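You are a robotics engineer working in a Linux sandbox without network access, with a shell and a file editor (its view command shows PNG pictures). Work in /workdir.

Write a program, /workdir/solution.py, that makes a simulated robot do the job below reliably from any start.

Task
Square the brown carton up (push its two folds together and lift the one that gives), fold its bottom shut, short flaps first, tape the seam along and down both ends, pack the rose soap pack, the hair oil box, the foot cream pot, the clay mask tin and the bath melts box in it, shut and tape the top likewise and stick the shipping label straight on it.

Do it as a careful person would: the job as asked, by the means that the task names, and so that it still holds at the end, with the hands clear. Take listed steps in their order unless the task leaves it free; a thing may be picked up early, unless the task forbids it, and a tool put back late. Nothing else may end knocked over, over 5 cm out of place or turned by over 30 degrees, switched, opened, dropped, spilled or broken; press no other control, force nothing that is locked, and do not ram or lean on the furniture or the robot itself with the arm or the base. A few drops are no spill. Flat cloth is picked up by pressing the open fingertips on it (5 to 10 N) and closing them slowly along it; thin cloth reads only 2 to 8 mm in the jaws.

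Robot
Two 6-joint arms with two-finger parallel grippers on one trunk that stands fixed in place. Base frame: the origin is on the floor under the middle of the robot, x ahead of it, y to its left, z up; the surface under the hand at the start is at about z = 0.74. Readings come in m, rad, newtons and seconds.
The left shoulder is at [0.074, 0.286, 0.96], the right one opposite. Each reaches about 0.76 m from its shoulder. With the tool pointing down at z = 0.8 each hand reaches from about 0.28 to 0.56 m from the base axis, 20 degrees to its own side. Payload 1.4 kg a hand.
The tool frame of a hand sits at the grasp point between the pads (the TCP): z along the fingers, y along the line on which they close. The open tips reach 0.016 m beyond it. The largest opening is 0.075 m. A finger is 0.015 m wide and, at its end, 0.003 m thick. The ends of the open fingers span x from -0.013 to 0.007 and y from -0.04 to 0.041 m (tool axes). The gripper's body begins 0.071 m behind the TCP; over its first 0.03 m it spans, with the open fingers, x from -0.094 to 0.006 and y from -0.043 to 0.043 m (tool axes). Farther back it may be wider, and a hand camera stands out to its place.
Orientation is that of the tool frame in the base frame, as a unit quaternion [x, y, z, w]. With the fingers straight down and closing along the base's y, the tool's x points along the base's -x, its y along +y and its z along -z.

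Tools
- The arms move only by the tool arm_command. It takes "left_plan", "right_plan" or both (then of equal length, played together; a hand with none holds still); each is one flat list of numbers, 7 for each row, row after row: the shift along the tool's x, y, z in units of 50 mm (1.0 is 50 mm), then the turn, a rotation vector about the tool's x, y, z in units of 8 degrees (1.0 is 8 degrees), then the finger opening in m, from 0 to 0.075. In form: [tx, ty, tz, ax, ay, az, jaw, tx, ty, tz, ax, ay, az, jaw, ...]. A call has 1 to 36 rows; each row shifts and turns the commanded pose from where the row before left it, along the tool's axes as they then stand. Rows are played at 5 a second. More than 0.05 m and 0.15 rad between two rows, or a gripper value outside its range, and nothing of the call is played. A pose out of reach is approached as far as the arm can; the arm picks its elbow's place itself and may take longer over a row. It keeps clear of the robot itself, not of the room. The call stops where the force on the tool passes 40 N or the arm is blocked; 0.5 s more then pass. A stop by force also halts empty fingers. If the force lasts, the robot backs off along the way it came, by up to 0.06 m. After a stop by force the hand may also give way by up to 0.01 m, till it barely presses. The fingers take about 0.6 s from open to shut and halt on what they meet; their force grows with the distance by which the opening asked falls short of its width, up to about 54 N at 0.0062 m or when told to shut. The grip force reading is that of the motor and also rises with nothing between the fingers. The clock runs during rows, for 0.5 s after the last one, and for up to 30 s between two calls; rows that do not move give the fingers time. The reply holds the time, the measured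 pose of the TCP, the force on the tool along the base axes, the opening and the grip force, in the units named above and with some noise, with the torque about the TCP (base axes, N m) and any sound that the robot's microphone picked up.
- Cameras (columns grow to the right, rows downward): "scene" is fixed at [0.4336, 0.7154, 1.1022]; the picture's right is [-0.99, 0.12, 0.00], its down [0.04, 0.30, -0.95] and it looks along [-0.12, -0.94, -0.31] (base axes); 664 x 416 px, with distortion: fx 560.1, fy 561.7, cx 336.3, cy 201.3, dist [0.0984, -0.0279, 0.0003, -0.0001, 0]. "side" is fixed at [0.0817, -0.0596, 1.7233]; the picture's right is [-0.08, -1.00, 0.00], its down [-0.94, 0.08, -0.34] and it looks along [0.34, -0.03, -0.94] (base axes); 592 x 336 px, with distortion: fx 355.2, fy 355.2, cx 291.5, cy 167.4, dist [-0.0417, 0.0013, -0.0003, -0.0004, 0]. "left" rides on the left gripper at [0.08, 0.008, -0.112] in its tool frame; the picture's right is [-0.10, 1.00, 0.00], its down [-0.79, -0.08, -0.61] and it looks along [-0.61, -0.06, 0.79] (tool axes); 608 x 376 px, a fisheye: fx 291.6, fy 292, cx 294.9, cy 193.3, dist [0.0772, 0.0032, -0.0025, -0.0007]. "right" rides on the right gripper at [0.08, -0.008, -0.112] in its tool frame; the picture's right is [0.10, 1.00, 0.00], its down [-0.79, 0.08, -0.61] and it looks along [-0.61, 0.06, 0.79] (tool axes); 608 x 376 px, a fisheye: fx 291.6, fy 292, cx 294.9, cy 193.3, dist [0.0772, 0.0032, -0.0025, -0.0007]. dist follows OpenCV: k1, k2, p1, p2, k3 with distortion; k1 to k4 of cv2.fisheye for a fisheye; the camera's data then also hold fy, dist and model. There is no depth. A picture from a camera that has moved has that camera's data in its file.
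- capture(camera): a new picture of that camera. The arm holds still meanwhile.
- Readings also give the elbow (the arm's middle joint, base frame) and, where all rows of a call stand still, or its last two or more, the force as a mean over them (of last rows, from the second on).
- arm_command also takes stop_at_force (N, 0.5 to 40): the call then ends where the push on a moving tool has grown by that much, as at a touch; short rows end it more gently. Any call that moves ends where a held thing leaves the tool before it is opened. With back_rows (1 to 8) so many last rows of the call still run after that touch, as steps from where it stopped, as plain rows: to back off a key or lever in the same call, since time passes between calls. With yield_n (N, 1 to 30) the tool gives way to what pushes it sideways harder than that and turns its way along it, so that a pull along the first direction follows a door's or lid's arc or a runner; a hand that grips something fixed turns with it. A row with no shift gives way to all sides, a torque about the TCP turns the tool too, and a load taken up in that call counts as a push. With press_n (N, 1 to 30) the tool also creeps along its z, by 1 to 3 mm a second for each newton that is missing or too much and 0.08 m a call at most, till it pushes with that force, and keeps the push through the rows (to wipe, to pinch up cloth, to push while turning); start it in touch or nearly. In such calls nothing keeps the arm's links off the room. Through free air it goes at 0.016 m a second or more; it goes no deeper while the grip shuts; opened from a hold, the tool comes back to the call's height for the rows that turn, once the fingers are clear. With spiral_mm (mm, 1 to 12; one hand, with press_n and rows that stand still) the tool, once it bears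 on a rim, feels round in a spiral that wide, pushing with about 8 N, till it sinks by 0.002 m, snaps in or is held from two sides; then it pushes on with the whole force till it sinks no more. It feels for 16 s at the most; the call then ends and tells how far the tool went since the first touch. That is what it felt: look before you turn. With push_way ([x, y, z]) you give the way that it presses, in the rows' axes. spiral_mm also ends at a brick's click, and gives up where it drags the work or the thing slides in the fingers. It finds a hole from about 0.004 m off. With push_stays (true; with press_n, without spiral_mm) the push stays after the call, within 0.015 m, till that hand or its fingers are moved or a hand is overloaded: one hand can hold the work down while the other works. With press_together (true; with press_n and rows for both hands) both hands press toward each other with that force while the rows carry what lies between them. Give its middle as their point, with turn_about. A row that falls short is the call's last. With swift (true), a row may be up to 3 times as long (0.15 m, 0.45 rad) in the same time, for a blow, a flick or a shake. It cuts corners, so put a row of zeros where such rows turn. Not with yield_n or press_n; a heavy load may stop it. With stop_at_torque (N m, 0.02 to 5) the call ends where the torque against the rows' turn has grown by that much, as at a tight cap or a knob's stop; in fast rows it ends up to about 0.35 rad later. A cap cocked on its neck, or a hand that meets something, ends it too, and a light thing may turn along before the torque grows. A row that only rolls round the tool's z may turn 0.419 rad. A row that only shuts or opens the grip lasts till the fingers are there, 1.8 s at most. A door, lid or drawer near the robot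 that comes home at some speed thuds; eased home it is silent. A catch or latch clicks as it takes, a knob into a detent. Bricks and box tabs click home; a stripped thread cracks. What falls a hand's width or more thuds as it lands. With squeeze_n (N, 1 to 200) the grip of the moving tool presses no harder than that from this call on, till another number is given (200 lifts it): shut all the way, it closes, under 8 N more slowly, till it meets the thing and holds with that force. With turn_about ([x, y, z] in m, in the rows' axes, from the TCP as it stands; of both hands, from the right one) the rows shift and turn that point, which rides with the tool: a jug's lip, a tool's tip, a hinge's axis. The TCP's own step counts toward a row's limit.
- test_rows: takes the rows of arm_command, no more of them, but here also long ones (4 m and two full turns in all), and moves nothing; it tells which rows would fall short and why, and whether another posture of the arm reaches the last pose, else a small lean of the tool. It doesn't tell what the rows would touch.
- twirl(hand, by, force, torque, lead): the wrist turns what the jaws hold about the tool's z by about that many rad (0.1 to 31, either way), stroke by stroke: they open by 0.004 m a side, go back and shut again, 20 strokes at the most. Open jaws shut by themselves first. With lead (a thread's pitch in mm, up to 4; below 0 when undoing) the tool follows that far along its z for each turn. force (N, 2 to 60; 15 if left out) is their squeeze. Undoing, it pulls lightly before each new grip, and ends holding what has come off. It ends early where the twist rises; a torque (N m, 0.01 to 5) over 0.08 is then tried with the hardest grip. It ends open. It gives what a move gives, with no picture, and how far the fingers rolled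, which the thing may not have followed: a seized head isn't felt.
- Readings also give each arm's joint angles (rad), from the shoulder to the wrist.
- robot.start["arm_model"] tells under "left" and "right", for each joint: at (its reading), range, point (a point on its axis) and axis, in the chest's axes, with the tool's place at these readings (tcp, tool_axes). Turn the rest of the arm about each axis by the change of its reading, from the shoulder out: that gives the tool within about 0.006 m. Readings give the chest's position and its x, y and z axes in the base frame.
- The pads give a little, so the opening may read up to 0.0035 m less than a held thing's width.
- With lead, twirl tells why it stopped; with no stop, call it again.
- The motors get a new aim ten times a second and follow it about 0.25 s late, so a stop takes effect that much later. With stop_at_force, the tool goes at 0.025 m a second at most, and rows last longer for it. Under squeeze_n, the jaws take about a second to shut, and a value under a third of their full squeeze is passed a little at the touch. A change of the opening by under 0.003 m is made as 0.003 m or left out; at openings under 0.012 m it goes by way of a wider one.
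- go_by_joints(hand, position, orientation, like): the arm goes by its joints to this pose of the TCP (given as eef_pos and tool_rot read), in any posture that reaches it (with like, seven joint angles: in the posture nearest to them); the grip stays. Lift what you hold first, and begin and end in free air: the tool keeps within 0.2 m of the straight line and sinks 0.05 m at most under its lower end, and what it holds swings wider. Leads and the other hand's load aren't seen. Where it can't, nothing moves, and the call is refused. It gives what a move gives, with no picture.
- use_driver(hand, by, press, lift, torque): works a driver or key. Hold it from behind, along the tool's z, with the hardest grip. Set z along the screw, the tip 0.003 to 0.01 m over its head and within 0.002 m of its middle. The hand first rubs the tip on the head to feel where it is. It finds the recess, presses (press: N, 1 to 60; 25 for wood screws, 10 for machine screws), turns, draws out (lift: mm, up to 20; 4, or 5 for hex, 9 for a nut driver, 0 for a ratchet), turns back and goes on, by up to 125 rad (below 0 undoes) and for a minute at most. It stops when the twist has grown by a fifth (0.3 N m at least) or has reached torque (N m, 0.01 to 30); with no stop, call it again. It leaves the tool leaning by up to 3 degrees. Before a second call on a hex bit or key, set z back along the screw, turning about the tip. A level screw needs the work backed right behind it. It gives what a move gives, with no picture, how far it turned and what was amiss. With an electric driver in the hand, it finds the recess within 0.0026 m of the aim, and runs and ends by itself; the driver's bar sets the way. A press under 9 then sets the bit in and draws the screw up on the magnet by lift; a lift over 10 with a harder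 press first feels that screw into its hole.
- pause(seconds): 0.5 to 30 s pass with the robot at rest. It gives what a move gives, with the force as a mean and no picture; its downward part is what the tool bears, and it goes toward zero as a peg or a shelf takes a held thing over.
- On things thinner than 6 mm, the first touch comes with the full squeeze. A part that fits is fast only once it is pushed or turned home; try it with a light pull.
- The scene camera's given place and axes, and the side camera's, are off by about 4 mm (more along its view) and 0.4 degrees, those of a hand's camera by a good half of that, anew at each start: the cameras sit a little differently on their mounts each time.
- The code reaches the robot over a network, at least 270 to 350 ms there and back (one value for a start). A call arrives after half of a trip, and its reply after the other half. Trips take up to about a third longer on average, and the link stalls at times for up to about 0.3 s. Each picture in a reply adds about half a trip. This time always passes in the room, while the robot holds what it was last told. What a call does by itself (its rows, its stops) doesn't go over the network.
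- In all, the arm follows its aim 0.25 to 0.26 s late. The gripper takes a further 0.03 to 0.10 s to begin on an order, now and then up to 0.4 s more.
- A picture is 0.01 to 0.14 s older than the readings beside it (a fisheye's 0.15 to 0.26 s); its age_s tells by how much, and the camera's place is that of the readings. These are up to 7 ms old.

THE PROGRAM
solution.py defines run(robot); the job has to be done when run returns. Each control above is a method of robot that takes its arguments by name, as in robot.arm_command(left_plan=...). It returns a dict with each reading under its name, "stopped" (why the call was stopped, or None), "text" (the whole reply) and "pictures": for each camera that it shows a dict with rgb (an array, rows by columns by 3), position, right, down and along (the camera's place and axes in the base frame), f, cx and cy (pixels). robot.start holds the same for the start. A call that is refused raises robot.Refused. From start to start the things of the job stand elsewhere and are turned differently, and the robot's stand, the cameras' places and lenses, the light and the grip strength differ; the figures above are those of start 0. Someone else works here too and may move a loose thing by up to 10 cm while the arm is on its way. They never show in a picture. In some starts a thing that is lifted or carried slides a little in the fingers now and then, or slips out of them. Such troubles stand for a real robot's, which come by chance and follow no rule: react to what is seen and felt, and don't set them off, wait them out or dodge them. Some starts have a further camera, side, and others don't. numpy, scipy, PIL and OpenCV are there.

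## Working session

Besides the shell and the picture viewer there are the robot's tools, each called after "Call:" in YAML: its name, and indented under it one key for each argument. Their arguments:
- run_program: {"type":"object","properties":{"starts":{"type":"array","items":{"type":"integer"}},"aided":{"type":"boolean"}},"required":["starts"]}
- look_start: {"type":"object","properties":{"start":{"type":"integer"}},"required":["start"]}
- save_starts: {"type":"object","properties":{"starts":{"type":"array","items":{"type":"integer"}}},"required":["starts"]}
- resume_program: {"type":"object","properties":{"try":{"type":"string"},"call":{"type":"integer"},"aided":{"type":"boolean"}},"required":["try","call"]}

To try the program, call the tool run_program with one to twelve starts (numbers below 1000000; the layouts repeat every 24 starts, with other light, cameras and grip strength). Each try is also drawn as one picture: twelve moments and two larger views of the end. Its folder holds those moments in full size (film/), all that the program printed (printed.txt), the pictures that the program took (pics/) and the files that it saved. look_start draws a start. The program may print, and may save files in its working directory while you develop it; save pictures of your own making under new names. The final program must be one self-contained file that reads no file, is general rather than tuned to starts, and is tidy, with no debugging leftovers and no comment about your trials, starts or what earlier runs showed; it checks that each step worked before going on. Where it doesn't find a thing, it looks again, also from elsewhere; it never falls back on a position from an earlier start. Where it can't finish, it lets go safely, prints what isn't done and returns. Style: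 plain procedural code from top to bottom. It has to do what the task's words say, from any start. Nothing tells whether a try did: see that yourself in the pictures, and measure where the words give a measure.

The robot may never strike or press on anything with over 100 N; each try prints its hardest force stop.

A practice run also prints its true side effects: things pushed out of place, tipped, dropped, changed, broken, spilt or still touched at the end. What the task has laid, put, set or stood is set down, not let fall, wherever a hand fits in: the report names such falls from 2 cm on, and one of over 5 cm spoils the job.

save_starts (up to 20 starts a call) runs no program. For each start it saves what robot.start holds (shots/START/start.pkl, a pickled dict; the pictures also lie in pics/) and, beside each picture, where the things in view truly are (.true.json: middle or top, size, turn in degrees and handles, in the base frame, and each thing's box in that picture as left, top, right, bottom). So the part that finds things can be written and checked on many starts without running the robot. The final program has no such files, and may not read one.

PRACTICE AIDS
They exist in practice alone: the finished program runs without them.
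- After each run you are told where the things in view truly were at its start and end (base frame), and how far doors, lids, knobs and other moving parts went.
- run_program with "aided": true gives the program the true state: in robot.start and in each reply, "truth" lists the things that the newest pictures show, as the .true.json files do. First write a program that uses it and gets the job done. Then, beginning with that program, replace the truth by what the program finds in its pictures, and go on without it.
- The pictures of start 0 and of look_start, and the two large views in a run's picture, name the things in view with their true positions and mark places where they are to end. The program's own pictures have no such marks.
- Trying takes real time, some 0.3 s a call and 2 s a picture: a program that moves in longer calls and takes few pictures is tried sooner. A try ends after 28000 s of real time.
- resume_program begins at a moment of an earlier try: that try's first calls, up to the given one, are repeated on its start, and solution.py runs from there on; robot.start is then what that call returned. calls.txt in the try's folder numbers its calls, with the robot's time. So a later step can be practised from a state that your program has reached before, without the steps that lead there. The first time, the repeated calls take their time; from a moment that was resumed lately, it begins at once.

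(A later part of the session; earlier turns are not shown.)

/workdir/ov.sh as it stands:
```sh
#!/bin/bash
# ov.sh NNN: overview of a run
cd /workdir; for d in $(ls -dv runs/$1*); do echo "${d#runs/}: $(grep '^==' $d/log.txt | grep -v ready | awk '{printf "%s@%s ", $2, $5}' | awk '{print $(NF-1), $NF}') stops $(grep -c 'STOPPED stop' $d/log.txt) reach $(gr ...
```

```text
truly, at the end (base frame, m): brown carton middle [0.408, -0.304, 0.864], turned -57.0 degrees; rose soap pack middle [0.345, 0.036, 0.754], turned -147.0 degrees; brown carton inside top [0.473, -0.263, 0.906], turned -57.0 degrees; hair oil box middle [0.562, 0.042, 0.757], turned -84.0 degrees; foot cream pot middle [0.423, 0.138, 0.025], turned 59.0 degrees; clay mask tin middle [0.437, 0.065, 0.754], turned -38.0 degrees; bath melts box middle [0.486, 0.011, 0.758], turned 55.0 degrees; shipping label middle [0.661, -0.01, 0.815], turned -86.0 degrees; brown carton front bottom flap middle [0.44, -0.284, 0.912], turned to 90.0 degrees (shut 90.0, open 0.0); brown carton right bottom flap middle [0.51, -0.321, 0.908], turned to 89.8 degrees (shut 90.0, open 0.0); brown carton left bottom flap middle [0.436, -0.205, 0.908], turned to 89.8 degrees (shut 90.0, open 0.0); brown carton front top flap middle [0.408, -0.304, 0.778], turned to -0.2 degrees (shut 90.0, open 0.0); purple face cloth middle [0.402, 0.284, 0.768], its own corners [[0.425, 0.397, 0.743], [0.461, 0.28, 0.745], [0.368, 0.17, 0.743], [0.466, 0.302, 0.786]], 21% lying open; brown carton right wall middle [0.53, -0.353, 0.864], turned to 89.9 degrees (shut 90.0, open 0.0); brown carton back bottom flap middle [0.505, -0.242, 0.912], turned to 90.1 degrees (shut 90.0, open 0.0); brown carton left wall middle [0.415, -0.173, 0.864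], turned to 89.9 degrees (shut 90.0, open 0.0)
truly, parts that move: brown carton front bottom flap turns from 90 (shut) to 0 (open) degrees: 0 at the start, -1.4 to 90.3 on the way, 90 at the end; brown carton back bottom flap turns from 90 (shut) to 0 (open) degrees: 0 at the start, -16.6 to 90.3 on the way, 90.1 at the end; brown carton left bottom flap turns from 90 (shut) to 0 (open) degrees: 0 at the start, 0 to 131.3 on the way, 89.8 at the end; brown carton right bottom flap turns from 90 (shut) to 0 (open) degrees: -0 at the start, -0.4 to 129.9 on the way, 89.8 at the end; brown carton back wall turns from 90 (shut) to 0 (open) degrees: 178 at the start, 47.5 to 178 on the way, 90.1 at the end; brown carton left wall turns from 90 (shut) to 0 (open) degrees: 2 at the start, 2 to 104.3 on the way, 89.9 at the end; brown carton right wall turns from 90 (shut) to 0 (open) degrees: 2 at the start, 2 to 132.5 on the way, 89.9 at the end; brown carton left top flap turns from 90 (shut) to 0 (open) degrees: 0 at the start, 0 to 1.5 on the way, 1.2 at the end
Trouble: the tape does not stick.
Trouble: a thing has slipped from the fingers.
Trouble: a place is out of reach of the right arm.
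Trouble: a place is out of reach of the right arm.
Trouble: a place is out of reach of the right arm.
Trouble: a place is out of reach of the right arm.
Not done: tape the bottom, turn the carton over, open its top, pack the rose soap pack, pack the hair oil box, pack the foot cream pot, pack the clay mask tin, pack the bath melts box, fold the short top flaps, fold the long top flaps, tape the top, stick the label on, put the tape gun back, draw the hands back.

start 70: the program ran to its end; ended at 1165 s after 562 calls; force stops 0; side effects: order carton back bottom is still touched; order carton front bottom is still touched; order carton front top is still touched; picture: runs/111_start70/film.png
truly, at the start (base frame, m): brown carton middle [0.433, -0.277, 0.742], turned -79.0 degrees; rose soap pack middle [0.391, 0.014, 0.754], turned 91.0 degrees; brown carton inside top [0.392, -0.285, 0.818], turned -79.0 degrees; hair oil box middle [0.48, 0.063, 0.757], turned 90.0 degrees; foot cream pot middle [0.339, -0.07, 0.759], turned -80.0 degrees; clay mask tin middle [0.514, -0.079, 0.754], turned -90.0 degrees; bath melts box middle [0.6, -0.117, 0.758], turned -136.0 degrees; shipping label middle [0.547, 0.026, 0.815], turned -90.0 degrees; purple face cloth middle [0.402, 0.284, 0.768], its own corners [[0.425, 0.397, 0.743], [0.461, 0.28, 0.745], [0.368, 0.17, 0.743], [0.466, 0.302, 0.786]], 21% lying open; brown carton left bottom flap middle [0.347, -0.262, 0.748], turned to 0.0 degrees (shut 90.0, open 0.0); brown carton front bottom flap middle [0.349, -0.293, 0.742], turned to 0.0 degrees (shut 90.0, open 0.0); brown carton left wall middle [0.428, -0.247, 0.748], turned to 2.0 degrees (shut 90.0, open 0.0); brown carton back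 bottom flap middle [0.376, -0.44, 0.751], turned to 0.0 degrees (shut 90.0, open 0.0); brown carton right bottom flap middle [0.386, -0.469, 0.744], turned to -0.0 degrees (shut 90.0, open 0.0); brown carton back wall middle [0.461, -0.424, 0.751], turned to 178.0 degrees (shut 90.0, open 0.0); brown carton left top flap middle [0.509, -0.232, 0.748], turned to 0.0 degrees (shut 90.0, open 0.0)
truly, at the end (base frame, m): brown carton middle [0.201, 0.43, 0.886], turned 13.0 degrees; rose soap pack middle [0.398, 0.015, 0.754], turned 97.0 degrees; hair oil box middle [0.466, -0.048, 0.757], turned 87.0 degrees; foot cream pot middle [0.2, 0.005, 0.065], turned -72.0 degrees; clay mask tin middle [0.351, 0.082, 0.754], turned 160.0 degrees; bath melts box middle [0.588, -0.128, 0.758], turned 150.0 degrees; shipping label middle [0.547, 0.026, 0.815], turned -90.0 degrees; brown carton left top flap middle [0.24, 0.345, 1.009], turned to 0.2 degrees (shut 90.0, open 0.0); brown carton front top flap middle [0.28, 0.432, 0.92], turned to -0.8 degrees (shut 90.0, open 0.0); brown carton left wall middle [0.164, 0.344, 0.977], turned to 88.9 degrees (shut 90.0, open 0.0); brown carton back top flap middle [0.29, 0.277, 0.905], turned to -3.7 degrees (shut 90.0, open 0.0); brown carton back wall middle [0.21, 0.277, 0.872], turned to 91.1 degrees (shut 90.0, open 0.0); brown carton right top flap middle [0.323, 0.366, 0.812], turned to -1.2 degrees (shut 90.0, open 0.0); brown carton back bottom flap middle [0.164, 0.314, 0.855], turned to 89.3 degrees (shut 90.0, open 0.0); purple face cloth middle [0.403, 0.285, 0.768], its own corners [[0.425, 0.397, 0.743], [0.461, 0.28, 0.745], [0.368, 0.17, 0.743], [0.466, 0.303, 0.786]], 21% lying open; teal tape gun middle [0.483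, -0.609, 0.769], turned 22.0 degrees
truly, parts that move: brown carton left bottom flap turns from 90 (shut) to 0 (open) degrees: 0 at the start, -0.5 to 125.1 on the way, 89.7 at the end; brown carton front bottom flap turns from 90 (shut) to 0 (open) degrees: 0 at the start, -2.2 to 90.3 on the way, 89.9 at the end; brown carton left wall turns from 90 (shut) to 0 (open) degrees: 2 at the start, 2 to 104.5 on the way, 88.9 at the end; brown carton back bottom flap turns from 90 (shut) to 0 (open) degrees: 0 at the start, -15.6 to 90.3 on the way, 89.3 at the end; brown carton right bottom flap turns from 90 (shut) to 0 (open) degrees: -0 at the start, -0 to 126.9 on the way, 89.7 at the end; brown carton back wall turns from 90 (shut) to 0 (open) degrees: 178 at the start, 47.9 to 178 on the way, 91.1 at the end; brown carton left top flap turns from 90 (shut) to 0 (open) degrees: 0 at the start, 0 to 0.2 on the way, 0.2 at the end; brown carton right wall turns from 90 (shut) to 0 (open) degrees: 2 at the start, 2 to 132.1 on the way, 88.9 at the end
Trouble: the clay mask tin has been moved to a tight place.
Trouble: the carton is not seen.
Not done: open its top, pack the rose soap pack, pack the hair oil box, pack the foot cream pot, pack the clay mask tin, pack the bath melts box, fold the short top flaps, fold the long top flaps, tape the top, stick the label on, put the tape gun back, draw the hands back.

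start 72: the program ran to its end; ended at 1490 s after 795 calls; force stops 0; side effects: none; picture: runs/111_start72/film.png
truly, at the start (base frame, m): brown carton middle [0.355, -0.184, 0.742], turned -65.0 degrees; rose soap pack middle [0.277, 0.166, 0.754], turned -105.0 degrees; brown carton inside top [0.316, -0.201, 0.818], turned -65.0 degrees; hair oil box middle [0.352, 0.128, 0.757], turned -99.0 degrees; foot cream pot middle [0.267, -0.01, 0.759], turned 115.0 degrees; clay mask tin middle [0.46, -0.009, 0.754], turned 36.0 degrees; bath melts box middle [0.569, -0.179, 0.758], turned -163.0 degrees; shipping label middle [0.459, 0.178, 0.815], turned -87.0 degrees; brown carton left wall middle [0.342, -0.156, 0.748], turned to 2.0 degrees (shut 90.0, open 0.0); purple face cloth middle [0.302, 0.384, 0.768], its own corners [[0.325, 0.497, 0.743], [0.361, 0.38, 0.745], [0.268, 0.27, 0.743], [0.366, 0.402, 0.786]], 21% lying open; brown carton left bottom flap middle [0.267, -0.191, 0.748], turned to 0.0 degrees (shut 90.0, open 0.0); brown carton front bottom flap middle [0.276, -0.22, 0.742], turned to 0.0 degrees (shut 90.0, open 0.0); brown carton left top flap middle [0.417, -0.122, 0.748], turned to 0.0 degrees (shut 90.0, open 0.0); brown carton front top flap middle [0.433, -0.147, 0.742], turned to 0.0 degrees (shut 90.0, open 0.0); brown carton back wall middle [0.418, -0.32, 0.751], turned to 178.0 degrees (shut 90.0, open 0.0); brown carton back bottom flap middle [0.339, -0.356, 0.751], turned to 0.0 degrees (shut 90.0, open 0.0)
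truly, at the end (base frame, m): brown carton middle [0.392, -0.059, 0.79], turned -52.0 degrees; shipping label middle [0.459, 0.178, 0.815], turned -87.0 degrees; teal tape gun middle [0.392, -0.546, 0.786], turned 36.0 degrees; sponge middle [0.28, -0.8, 0.856]; purple face cloth middle [0.302, 0.384, 0.768], its own corners [[0.325, 0.497, 0.743], [0.361, 0.38, 0.745], [0.268, 0.27, 0.743], [0.366, 0.402, 0.786]], 21% lying open; brown carton right wall middle [0.397, -0.191, 0.79], turned to 89.6 degrees (shut 90.0, open 0.0); brown carton right top flap middle [0.374, -0.16, 0.836], turned to 87.1 degrees (shut 90.0, open 0.0); brown carton right bottom flap middle [0.374, -0.16, 0.745], turned to 89.7 degrees (shut 90.0, open 0.0); brown carton back wall middle [0.271, -0.153, 0.79], turned to 90.4 degrees (shut 90.0, open 0.0); brown carton back top flap middle [0.294, -0.136, 0.863], turned to 49.0 degrees (shut 90.0, open 0.0); soap dispenser middle [0.14, -0.89, 0.908], turned -180.0 degrees; blue sleep shorts middle [0.557, 0.356, 0.772], its own corners (two of the hem, then the upper outer ends) [[0.605, 0.316, 0.741], [0.585, 0.426, 0.741], [0.608, 0.443, 0.766], [0.648, 0.313, 0.745]], the middle of its top edge [0.565, 0.441, 0.785], 19% lying open; label feeder middle [0.485, 0.179, 0.777], turned -87.0 degrees; soap dispenser pump middle [0.15, -0.89, 0.998], slid to -0.0 (shut 0.0, open 0.013)
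truly, parts that move: brown carton left wall turns from 90 (shut) to 0 (open) degrees: 2 at the start, 2 to 105.1 on the way, 89.6 at the end; brown carton left bottom flap turns from 90 (shut) to 0 (open) degrees: 0 at the start, 0 to 123.4 on the way, 89.7 at the end; brown carton front bottom flap turns from 90 (shut) to 0 (open) degrees: 0 at the start, -3.4 to 90.3 on the way, 90 at the end; brown carton left top flap turns from 90 (shut) to 0 (open) degrees: 0 at the start, -66.3 to 124.1 on the way, 87.4 at the end; brown carton front top flap turns from 90 (shut) to 0 (open) degrees: 0 at the start, -36.1 to 90.3 on the way, 52.4 at the end; brown carton back wall turns from 90 (shut) to 0 (open) degrees: 178 at the start, 47.7 to 178 on the way, 90.4 at the end; brown carton back bottom flap turns from 90 (shut) to 0 (open) degrees: 0 at the start, -25.2 to 90.3 on the way, 90 at the end; brown carton right bottom flap turns from 90 (shut) to 0 (open) degrees: -0 at the start, -2.1 to 131.2 on the way, 89.7 at the end
Trouble: the long flaps do not stay down.
Trouble: the long flaps do not stay down.
Trouble: the roller has run off the lid.
Not done: tape the top, stick the label on, put the tape gun back, draw the hands back.

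start 55: the program ran to its end; ended at 1663 s after 878 calls; force stops 0; side effects: none; picture: runs/111_start55/film.png
truly, at the start (base frame, m): brown carton middle [0.43, -0.193, 0.742], turned -78.0 degrees; rose soap pack middle [0.336, 0.162, 0.754], turned 76.0 degrees; brown carton inside top [0.389, -0.202, 0.818], turned -78.0 degrees; hair oil box middle [0.485, 0.008, 0.757], turned -63.0 degrees; foot cream pot middle [0.371, -0.026, 0.759], turned -120.0 degrees; clay mask tin middle [0.293, -0.045, 0.754], turned 4.0 degrees; bath melts box middle [0.625, 0.05, 0.758], turned 146.0 degrees; shipping label middle [0.432, 0.181, 0.815], turned -83.0 degrees; purple face cloth middle [0.352, 0.384, 0.768], its own corners [[0.375, 0.497, 0.743], [0.411, 0.38, 0.745], [0.318, 0.27, 0.743], [0.416, 0.402, 0.786]], 21% lying open; brown carton left bottom flap middle [0.343, -0.181, 0.748], turned to 0.0 degrees (shut 90.0, open 0.0); brown carton front bottom flap middle [0.346, -0.212, 0.742], turned to 0.0 degrees (shut 90.0, open 0.0); brown carton left wall middle [0.424, -0.164, 0.748], turned to 2.0 degrees (shut 90.0, open 0.0); brown carton back bottom flap middle [0.378, -0.358, 0.751], turned to 0.0 degrees (shut 90.0, open 0.0); brown carton back wall middle [0.463, -0.339, 0.751], turned to 178.0 degrees (shut 90.0, open 0.0); brown carton left top flap middle [0.504, -0.146, 0.748], turned to 0.0 degrees (shut 90.0, open 0.0); brown carton front top flap middle [0.515, -0.174, 0.742], turned to 0.0 degrees (shut 90.0, open 0.0)
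truly, at the end (base frame, m): brown carton middle [0.501, -0.214, 0.79], turned -60.0 degrees; shipping label middle [0.405, -0.269, 0.84], turned -151.0 degrees; purple face cloth middle [0.352, 0.384, 0.768], its own corners [[0.375, 0.497, 0.743], [0.411, 0.38, 0.745], [0.318, 0.27, 0.743], [0.416, 0.402, 0.786]], 21% lying open; brown carton back top flap middle [0.402, -0.274, 0.838], turned to 90.3 degrees (shut 90.0, open 0.0); brown carton back wall middle [0.369, -0.293, 0.79], turned to 91.1 degrees (shut 90.0, open 0.0); brown carton right top flap middle [0.468, -0.313, 0.834], turned to 90.0 degrees (shut 90.0, open 0.0); brown carton left top flap middle [0.401, -0.194, 0.834], turned to 90.0 degrees (shut 90.0, open 0.0); brown carton front top flap middle [0.468, -0.233, 0.838], turned to 90.3 degrees (shut 90.0, open 0.0); teal tape gun middle [0.456, -0.525, 0.769], turned 9.0 degrees; brown carton left wall middle [0.381, -0.161, 0.79], turned to 88.9 degrees (shut 90.0, open 0.0); brown carton left bottom flap middle [0.401, -0.194, 0.745], turned to 89.7 degrees (shut 90.0, open 0.0); label feeder middle [0.457, 0.184, 0.777], turned -83.0 degrees; brown carton front bottom flap middle [0.468, -0.233, 0.742], turned to 90.1 degrees (shut 90.0, open 0.0); sponge middle [0.33, -0.8, 0.856]
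truly, parts that move: brown carton left bottom flap turns from 90 (shut) to 0 (open) degrees: 0 at the start, 0 to 129.8 on the way, 89.7 at the end; brown carton front bottom flap turns from 90 (shut) to 0 (open) degrees: 0 at the start, -1.9 to 90.3 on the way, 90.1 at the end; brown carton left wall turns from 90 (shut) to 0 (open) degrees: 2 at the start, 2 to 133.3 on the way, 88.9 at the end; brown carton back bottom flap turns from 90 (shut) to 0 (open) degrees: 0 at the start, -16.5 to 90.3 on the way, 90.1 at the end; brown carton back wall turns from 90 (shut) to 0 (open) degrees: 178 at the start, 46.7 to 178 on the way, 91.1 at the end; brown carton left top flap turns from 90 (shut) to 0 (open) degrees: 0 at the start, -67.9 to 124.8 on the way, 90 at the end; brown carton front top flap turns from 90 (shut) to 0 (open) degrees: 0 at the start, -38 to 90.3 on the way, 90.3 at the end; brown carton back top flap turns from 90 (shut) to 0 (open) degrees: 0 at the start, -15.4 to 90.3 on the way, 90.3 at the end
The carton is packed, sealed and labelled.

start 57: the program ran to its end; ended at 1689 s after 880 calls; force stops 0; side effects: none; picture: runs/111_start57/film.png
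truly, at the start (base frame, m): rose soap pack middle [0.383, 0.198, 0.754], turned -70.0 degrees; brown carton inside top [0.433, -0.155, 0.818], turned -90.0 degrees; hair oil box middle [0.634, 0.006, 0.757], turned -27.0 degrees; foot cream pot middle [0.357, 0.051, 0.759], turned -60.0 degrees; clay mask tin middle [0.465, 0.035, 0.754], turned -105.0 degrees; bath melts box middle [0.539, 0.004, 0.758], turned -179.0 degrees; shipping label middle [0.59, 0.115, 0.815], turned -90.0 degrees; brown carton left bottom flap middle [0.393, -0.125, 0.748], turned to 0.0 degrees (shut 90.0, open 0.0); brown carton front bottom flap middle [0.389, -0.155, 0.742], turned to 0.0 degrees (shut 90.0, open 0.0); brown carton left wall middle [0.475, -0.125, 0.748], turned to 2.0 degrees (shut 90.0, open 0.0); brown carton back bottom flap middle [0.389, -0.305, 0.751], turned to 0.0 degrees (shut 90.0, open 0.0); brown carton right bottom flap middle [0.393, -0.335, 0.744], turned to -0.0 degrees (shut 90.0, open 0.0); brown carton back wall middle [0.475, -0.305, 0.751], turned to 178.0 degrees (shut 90.0, open 0.0); purple face cloth middle [0.402, 0.384, 0.768], its own corners [[0.425, 0.497, 0.743], [0.461, 0.38, 0.745], [0.368, 0.27, 0.743], [0.466, 0.402, 0.786]], 21% lying open; brown carton left top flap middle [0.557, -0.125, 0.748], turned to 0.0 degrees (shut 90.0, open 0.0); label feeder middle [0.616, 0.115, 0.777], turned -90.0 degrees
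truly, at the end (base frame, m): brown carton middle [0.495, -0.164, 0.79], turned -65.0 degrees; shipping label middle [0.392, -0.218, 0.84], turned -155.0 degrees; purple face cloth middle [0.402, 0.384, 0.768], its own corners [[0.425, 0.497, 0.743], [0.461, 0.38, 0.745], [0.368, 0.27, 0.743], [0.466, 0.402, 0.786]], 21% lying open; brown carton back top flap middle [0.391, -0.215, 0.838], turned to 90.3 degrees (shut 90.0, open 0.0); brown carton back wall middle [0.356, -0.231, 0.79], turned to 90.8 degrees (shut 90.0, open 0.0); brown carton right top flap middle [0.454, -0.26, 0.834], turned to 90.0 degrees (shut 90.0, open 0.0); brown carton right wall middle [0.471, -0.294, 0.79], turned to 89.2 degrees (shut 90.0, open 0.0); brown carton front top flap middle [0.46, -0.18, 0.838], turned to 90.2 degrees (shut 90.0, open 0.0); brown carton left top flap middle [0.397, -0.135, 0.834], turned to 90.0 degrees (shut 90.0, open 0.0); brown carton back bottom flap middle [0.391, -0.215, 0.742], turned to 90.0 degrees (shut 90.0, open 0.0); teal tape gun middle [0.512, -0.53, 0.769], turned 12.0 degrees; brown carton left wall middle [0.381, -0.101, 0.79], turned to 89.2 degrees (shut 90.0, open 0.0); brown carton left bottom flap middle [0.397, -0.135, 0.745], turned to 89.7 degrees (shut 90.0, open 0.0); sponge middle [0.38, -0.8, 0.856]
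truly, parts that move: brown carton left bottom flap turns from 90 (shut) to 0 (open) degrees: 0 at the start, -1 to 132.7 on the way, 89.7 at the end; brown carton front bottom flap turns from 90 (shut) to 0 (open) degrees: 0 at the start, -5.8 to 90.3 on the way, 90 at the end; brown carton left wall turns from 90 (shut) to 0 (open) degrees: 2 at the start, 2 to 107.9 on the way, 89.2 at the end; brown carton back bottom flap turns from 90 (shut) to 0 (open) degrees: 0 at the start, -15.7 to 90.3 on the way, 90 at the end; brown carton right bottom flap turns from 90 (shut) to 0 (open) degrees: -0 at the start, -0 to 128.5 on the way, 89.7 at the end; brown carton back wall turns from 90 (shut) to 0 (open) degrees: 178 at the start, 45.1 to 178 on the way, 90.8 at the end; brown carton left top flap turns from 90 (shut) to 0 (open) degrees: 0 at the start, -43.7 to 123.5 on the way, 90 at the end; brown carton front top flap turns from 90 (shut) to 0 (open) degrees: 0 at the start, -28.2 to 90.3 on the way, 90.2 at the end
Trouble: the hair oil box has been moved to a tight place.
The carton is packed, sealed and labelled.

start 64: the program ran to its end; ended at 1843 s after 1024 calls; force stops 0; side effects: none; picture: runs/111_start64/film.png
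truly, at the start (base frame, m): brown carton middle [0.448, -0.114, 0.742], turned -93.0 degrees; rose soap pack middle [0.329, 0.239, 0.754], turned -40.0 degrees; brown carton inside top [0.406, -0.111, 0.818], turned -93.0 degrees; hair oil box middle [0.441, 0.251, 0.757], turned 68.0 degrees; foot cream pot middle [0.356, 0.053, 0.759], turned 83.0 degrees; clay mask tin middle [0.486, 0.046, 0.754], turned -177.0 degrees; bath melts box middle [0.662, -0.028, 0.758], turned 131.0 degrees; shipping label middle [0.542, 0.166, 0.815], turned -85.0 degrees; purple face cloth middle [0.352, 0.435, 0.768], its own corners [[0.375, 0.547, 0.743], [0.41, 0.43, 0.745], [0.318, 0.32, 0.743], [0.416, 0.452, 0.786]], 21% lying open; brown carton right bottom flap middle [0.356, -0.289, 0.744], turned to -0.0 degrees (shut 90.0, open 0.0); brown carton back bottom flap middle [0.353, -0.258, 0.751], turned to 0.0 degrees (shut 90.0, open 0.0); sponge middle [0.33, -0.75, 0.856]; teal tape gun middle [0.493, -0.489, 0.769], turned 7.0 degrees; brown carton back wall middle [0.44, -0.263, 0.751], turned to 178.0 degrees (shut 90.0, open 0.0); brown carton back top flap middle [0.526, -0.268, 0.751], turned to 0.0 degrees (shut 90.0, open 0.0); soap dispenser middle [0.19, -0.84, 0.908], turned -180.0 degrees
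truly, at the end (base frame, m): brown carton middle [0.482, -0.148, 0.79], turned -64.0 degrees; shipping label middle [0.381, -0.194, 0.84], turned -154.0 degrees; purple face cloth middle [0.352, 0.435, 0.768], its own corners [[0.375, 0.547, 0.743], [0.41, 0.43, 0.745], [0.318, 0.32, 0.743], [0.416, 0.452, 0.786]], 21% lying open; brown carton back top flap middle [0.378, -0.199, 0.838], turned to 90.3 degrees (shut 90.0, open 0.0); brown carton right top flap middle [0.443, -0.244, 0.834], turned to 90.0 degrees (shut 90.0, open 0.0); brown carton back wall middle [0.344, -0.216, 0.79], turned to 90.1 degrees (shut 90.0, open 0.0); brown carton right wall middle [0.46, -0.278, 0.79], turned to 89.9 degrees (shut 90.0, open 0.0); brown carton front top flap middle [0.448, -0.165, 0.838], turned to 90.2 degrees (shut 90.0, open 0.0); sponge middle [0.33, -0.75, 0.856]; teal tape gun middle [0.492, -0.486, 0.769], turned 4.0 degrees; brown carton left top flap middle [0.383, -0.12, 0.834], turned to 90.0 degrees (shut 90.0, open 0.0); soap dispenser pump middle [0.2, -0.84, 0.998], slid to -0.0 (shut 0.0, open 0.013); brown carton left wall middle [0.366, -0.086, 0.79], turned to 89.9 degrees (shut 90.0, open 0.0); brown carton front bottom flap middle [0.448, -0.165, 0.742], turned to 90.0 degrees (shut 90.0, open 0.0); brown carton left bottom flap middle [0.383, -0.12, 0.745], turned to 89.7 degrees (shut 90.0, open 0.0); blue sleep shorts middle [0.607, 0.406, 0.772], its own corners (two of the hem, then the upper outer ends) [[0.655, 0.366, 0.741], [0.635, 0.476, 0.741], [0.658, 0.493, 0.766], [0.698, 0.363, 0.745]], the middle of its top edge [0.615, 0.491, 0.785], 19% lying open
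truly, parts that move: brown carton right bottom flap turns from 90 (shut) to 0 (open) degrees: -0 at the start, -0.6 to 115 on the way, 89.7 at the end; brown carton back bottom flap turns from 90 (shut) to 0 (open) degrees: 0 at the start, -13 to 90.3 on the way, 90 at the end; brown carton back wall turns from 90 (shut) to 0 (open) degrees: 178 at the start, 45 to 178 on the way, 90.1 at the end; brown carton back top flap turns from 90 (shut) to 0 (open) degrees: 0 at the start, -15.1 to 90.3 on the way, 90.3 at the end; brown carton front bottom flap turns from 90 (shut) to 0 (open) degrees: 0 at the start, -2.2 to 90.3 on the way, 90 at the end; soap dispenser pump slides from 0 (shut) to 13 (open) mm: -0 at the start, -0 to -0 on the way, -0 at the end; brown carton left bottom flap turns from 90 (shut) to 0 (open) degrees: 0 at the start, 0 to 125.3 on the way, 89.7 at the end; brown carton left wall turns from 90 (shut) to 0 (open) degrees: 2 at the start, 2 to 135 on the way, 89.9 at the end
Trouble: a thing has slipped from the fingers.
The carton is packed, sealed and labelled.

start 68: the program ran to its end; ended at 1797 s after 960 calls; force stops 0; side effects: none; picture: runs/111_start68/film.png
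truly, at the start (base frame, m): brown carton middle [0.464, -0.145, 0.742], turned -70.0 degrees; rose soap pack middle [0.452, 0.07, 0.754], turned -65.0 degrees; brown carton inside top [0.424, -0.159, 0.818], turned -70.0 degrees; hair oil box middle [0.439, 0.172, 0.757], turned 12.0 degrees; foot cream pot middle [0.335, 0.149, 0.759], turned -119.0 degrees; clay mask tin middle [0.413, 0.253, 0.754], turned -99.0 degrees; bath melts box middle [0.601, 0.05, 0.758], turned 72.0 degrees; shipping label middle [0.571, 0.207, 0.815], turned -88.0 degrees; brown carton left bottom flap middle [0.376, -0.145, 0.748], turned to 0.0 degrees (shut 90.0, open 0.0); purple face cloth middle [0.402, 0.435, 0.768], its own corners [[0.425, 0.547, 0.743], [0.46, 0.43, 0.745], [0.368, 0.321, 0.743], [0.466, 0.452, 0.786]], 21% lying open; brown carton front bottom flap middle [0.383, -0.174, 0.742], turned to 0.0 degrees (shut 90.0, open 0.0); brown carton left wall middle [0.454, -0.116, 0.748], turned to 2.0 degrees (shut 90.0, open 0.0); brown carton left top flap middle [0.531, -0.088, 0.748], turned to 0.0 degrees (shut 90.0, open 0.0); brown carton back bottom flap middle [0.434, -0.315, 0.751], turned to 0.0 degrees (shut 90.0, open 0.0); brown carton front top flap middle [0.545, -0.115, 0.742], turned to 0.0 degrees (shut 90.0, open 0.0); brown carton back wall middle [0.515, -0.286, 0.751], turned to 178.0 degrees (shut 90.0, open 0.0)
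truly, at the end (base frame, m): brown carton middle [0.48, -0.161, 0.79], turned -63.0 degrees; shipping label middle [0.382, -0.216, 0.84], turned -153.0 degrees; purple face cloth middle [0.402, 0.435, 0.768], its own corners [[0.425, 0.547, 0.743], [0.46, 0.43, 0.745], [0.368, 0.321, 0.743], [0.466, 0.452, 0.786]], 21% lying open; brown carton back top flap middle [0.378, -0.215, 0.838], turned to 90.3 degrees (shut 90.0, open 0.0); brown carton back wall middle [0.344, -0.233, 0.79], turned to 90.6 degrees (shut 90.0, open 0.0); brown carton right top flap middle [0.444, -0.258, 0.834], turned to 90.0 degrees (shut 90.0, open 0.0); brown carton right wall middle [0.461, -0.292, 0.79], turned to 89.4 degrees (shut 90.0, open 0.0); brown carton front top flap middle [0.446, -0.179, 0.838], turned to 90.2 degrees (shut 90.0, open 0.0); brown carton left top flap middle [0.381, -0.136, 0.834], turned to 90.0 degrees (shut 90.0, open 0.0); brown carton back bottom flap middle [0.378, -0.215, 0.742], turned to 90.0 degrees (shut 90.0, open 0.0); teal tape gun middle [0.493, -0.475, 0.769], turned 0.0 degrees; sponge middle [0.38, -0.75, 0.856]; brown carton left wall middle [0.363, -0.102, 0.79], turned to 89.4 degrees (shut 90.0, open 0.0); soap dispenser pump middle [0.25, -0.84, 0.998], slid to -0.0 (shut 0.0, open 0.013); brown carton left bottom flap middle [0.381, -0.136, 0.745], turned to 89.7 degrees (shut 90.0, open 0.0); soap dish middle [0.05, -0.75, 0.852], turned -180.0 degrees
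truly, parts that move: brown carton left bottom flap turns from 90 (shut) to 0 (open) degrees: 0 at the start, 0 to 129.4 on the way, 89.7 at the end; brown carton front bottom flap turns from 90 (shut) to 0 (open) degrees: 0 at the start, -1.7 to 90.3 on the way, 90 at the end; brown carton left wall turns from 90 (shut) to 0 (open) degrees: 2 at the start, 2 to 103.1 on the way, 89.4 at the end; brown carton left top flap turns from 90 (shut) to 0 (open) degrees: 0 at the start, -65.3 to 124.3 on the way, 90 at the end; brown carton back bottom flap turns from 90 (shut) to 0 (open) degrees: 0 at the start, -14.7 to 90.3 on the way, 90 at the end; brown carton front top flap turns from 90 (shut) to 0 (open) degrees: 0 at the start, -35 to 90.3 on the way, 90.2 at the end; brown carton back wall turns from 90 (shut) to 0 (open) degrees: 178 at the start, 48.1 to 178 on the way, 90.6 at the end; brown carton right bottom flap turns from 90 (shut) to 0 (open) degrees: -0 at the start, -0.3 to 111.9 on the way, 89.7 at the end
Trouble: a thing has slipped from the fingers.
The carton is packed, sealed and labelled.
```

```bash
cd /workdir; ./ov.sh 111
```

```text
111_start55: 17@876 18@878 stops 0 reach 0
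111_start57: 17@878 18@880 stops 2 reach 0
    after 8: TROUBLE [489] the hair oil box has been moved to a tight place
111_start64: 17@1022 18@1024 stops 1 reach 0
    after end5: TROUBLE [347] a thing has slipped from the fingers
111_start67: 4@271 end5@454 stops 2 reach 5
    after ready5: TROUBLE [353] the tape does not stick
    after end5: TROUBLE [493] a thing has slipped from the fingers
    after end5: TROUBLE [511] a place is out of reach of the right arm
    after end5: TROUBLE [526] a place is out of reach of the right arm
    after end5: TROUBLE [544] a place is out of reach of the right arm
    after end5: TROUBLE [560] a place is out of reach of the right arm
111_start68: 17@958 18@960 stops 2 reach 0
    after 10: TROUBLE [606] a thing has slipped from the fingers
111_start70: 5@478 6@496 stops 0 reach 0
    after 0: TROUBLE [110] the clay mask tin has been moved to a tight place
    after 6: TROUBLE [546] the carton is not seen
111_start72: 13@651 14@702 stops 1 reach 0
    after 4: TROUBLE [253] the long flaps do not stay down
    after 14: TROUBLE [725] the long flaps do not stay down
    after ready15: TROUBLE [791] the roller has run off the lid
111_start73: 17@929 18@931 stops 2 reach 0
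    after 0: TROUBLE [61] the bath melts box has been moved to a tight place
111_start80: 17@900 18@902 stops 1 reach 0
111_start82: 17@909 18@911 stops 0 reach 0
    after 11: TROUBLE [609] the bath melts box has been moved to a tight place
111_start84: 17@932 18@934 stops 1 reach 0
    after 3: TROUBLE [253] a long flap cannot be gripped
    after 11: TROUBLE [628] a thing has slipped from the fingers
111_start87: 17@947 18@949 stops 1 reach 2
    after 9: TROUBLE [625] the foot cream pot has been moved to a tight place
```

```bash
cd /workdir; ls; wc -l src/*.py; ls runs | tail -15
```

```text
__pycache__
ba.py
ba2.py
body.py
build.py
cal.py
crop.py
dev.py
dry.py
e1.py
ed.py
exp
fitter.py
gen_poses.py
geo.py
gunm.py
kin.py
last.sh
lg.sh
lib.py
model.py
o1.py
o2.py
off.py
on.sh
ov.sh
pics
r.sh
runs
sh2.py
sheet.py
shots
solution.py
src
start0
steps.py
tab.py
tmp
tools_m.py
    85 src/dev.py
   231 src/p1_base.py
   134 src/p2_world.py
   300 src/p3_motion.py
    85 src/p4_vision.py
   199 src/p5_fit.py
   156 src/p6_things.py
   150 src/p7_survey.py
   172 src/p8_track.py
   171 src/p9a_square.py
    88 src/p9b_stand.py
   258 src/p9c_shut.py
   325 src/p9d_tape.py
    34 src/p9e_turn.py
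   414 src/p9f_pack.py
    88 src/p9g_label.py
    76 src/p9z_job.py
  2966 total
110_start63
110_start65
110_start66
111_start55
111_start57
111_start64
111_start67
111_start68
111_start70
111_start72
111_start73
111_start80
111_start82
111_start84
111_start87
```

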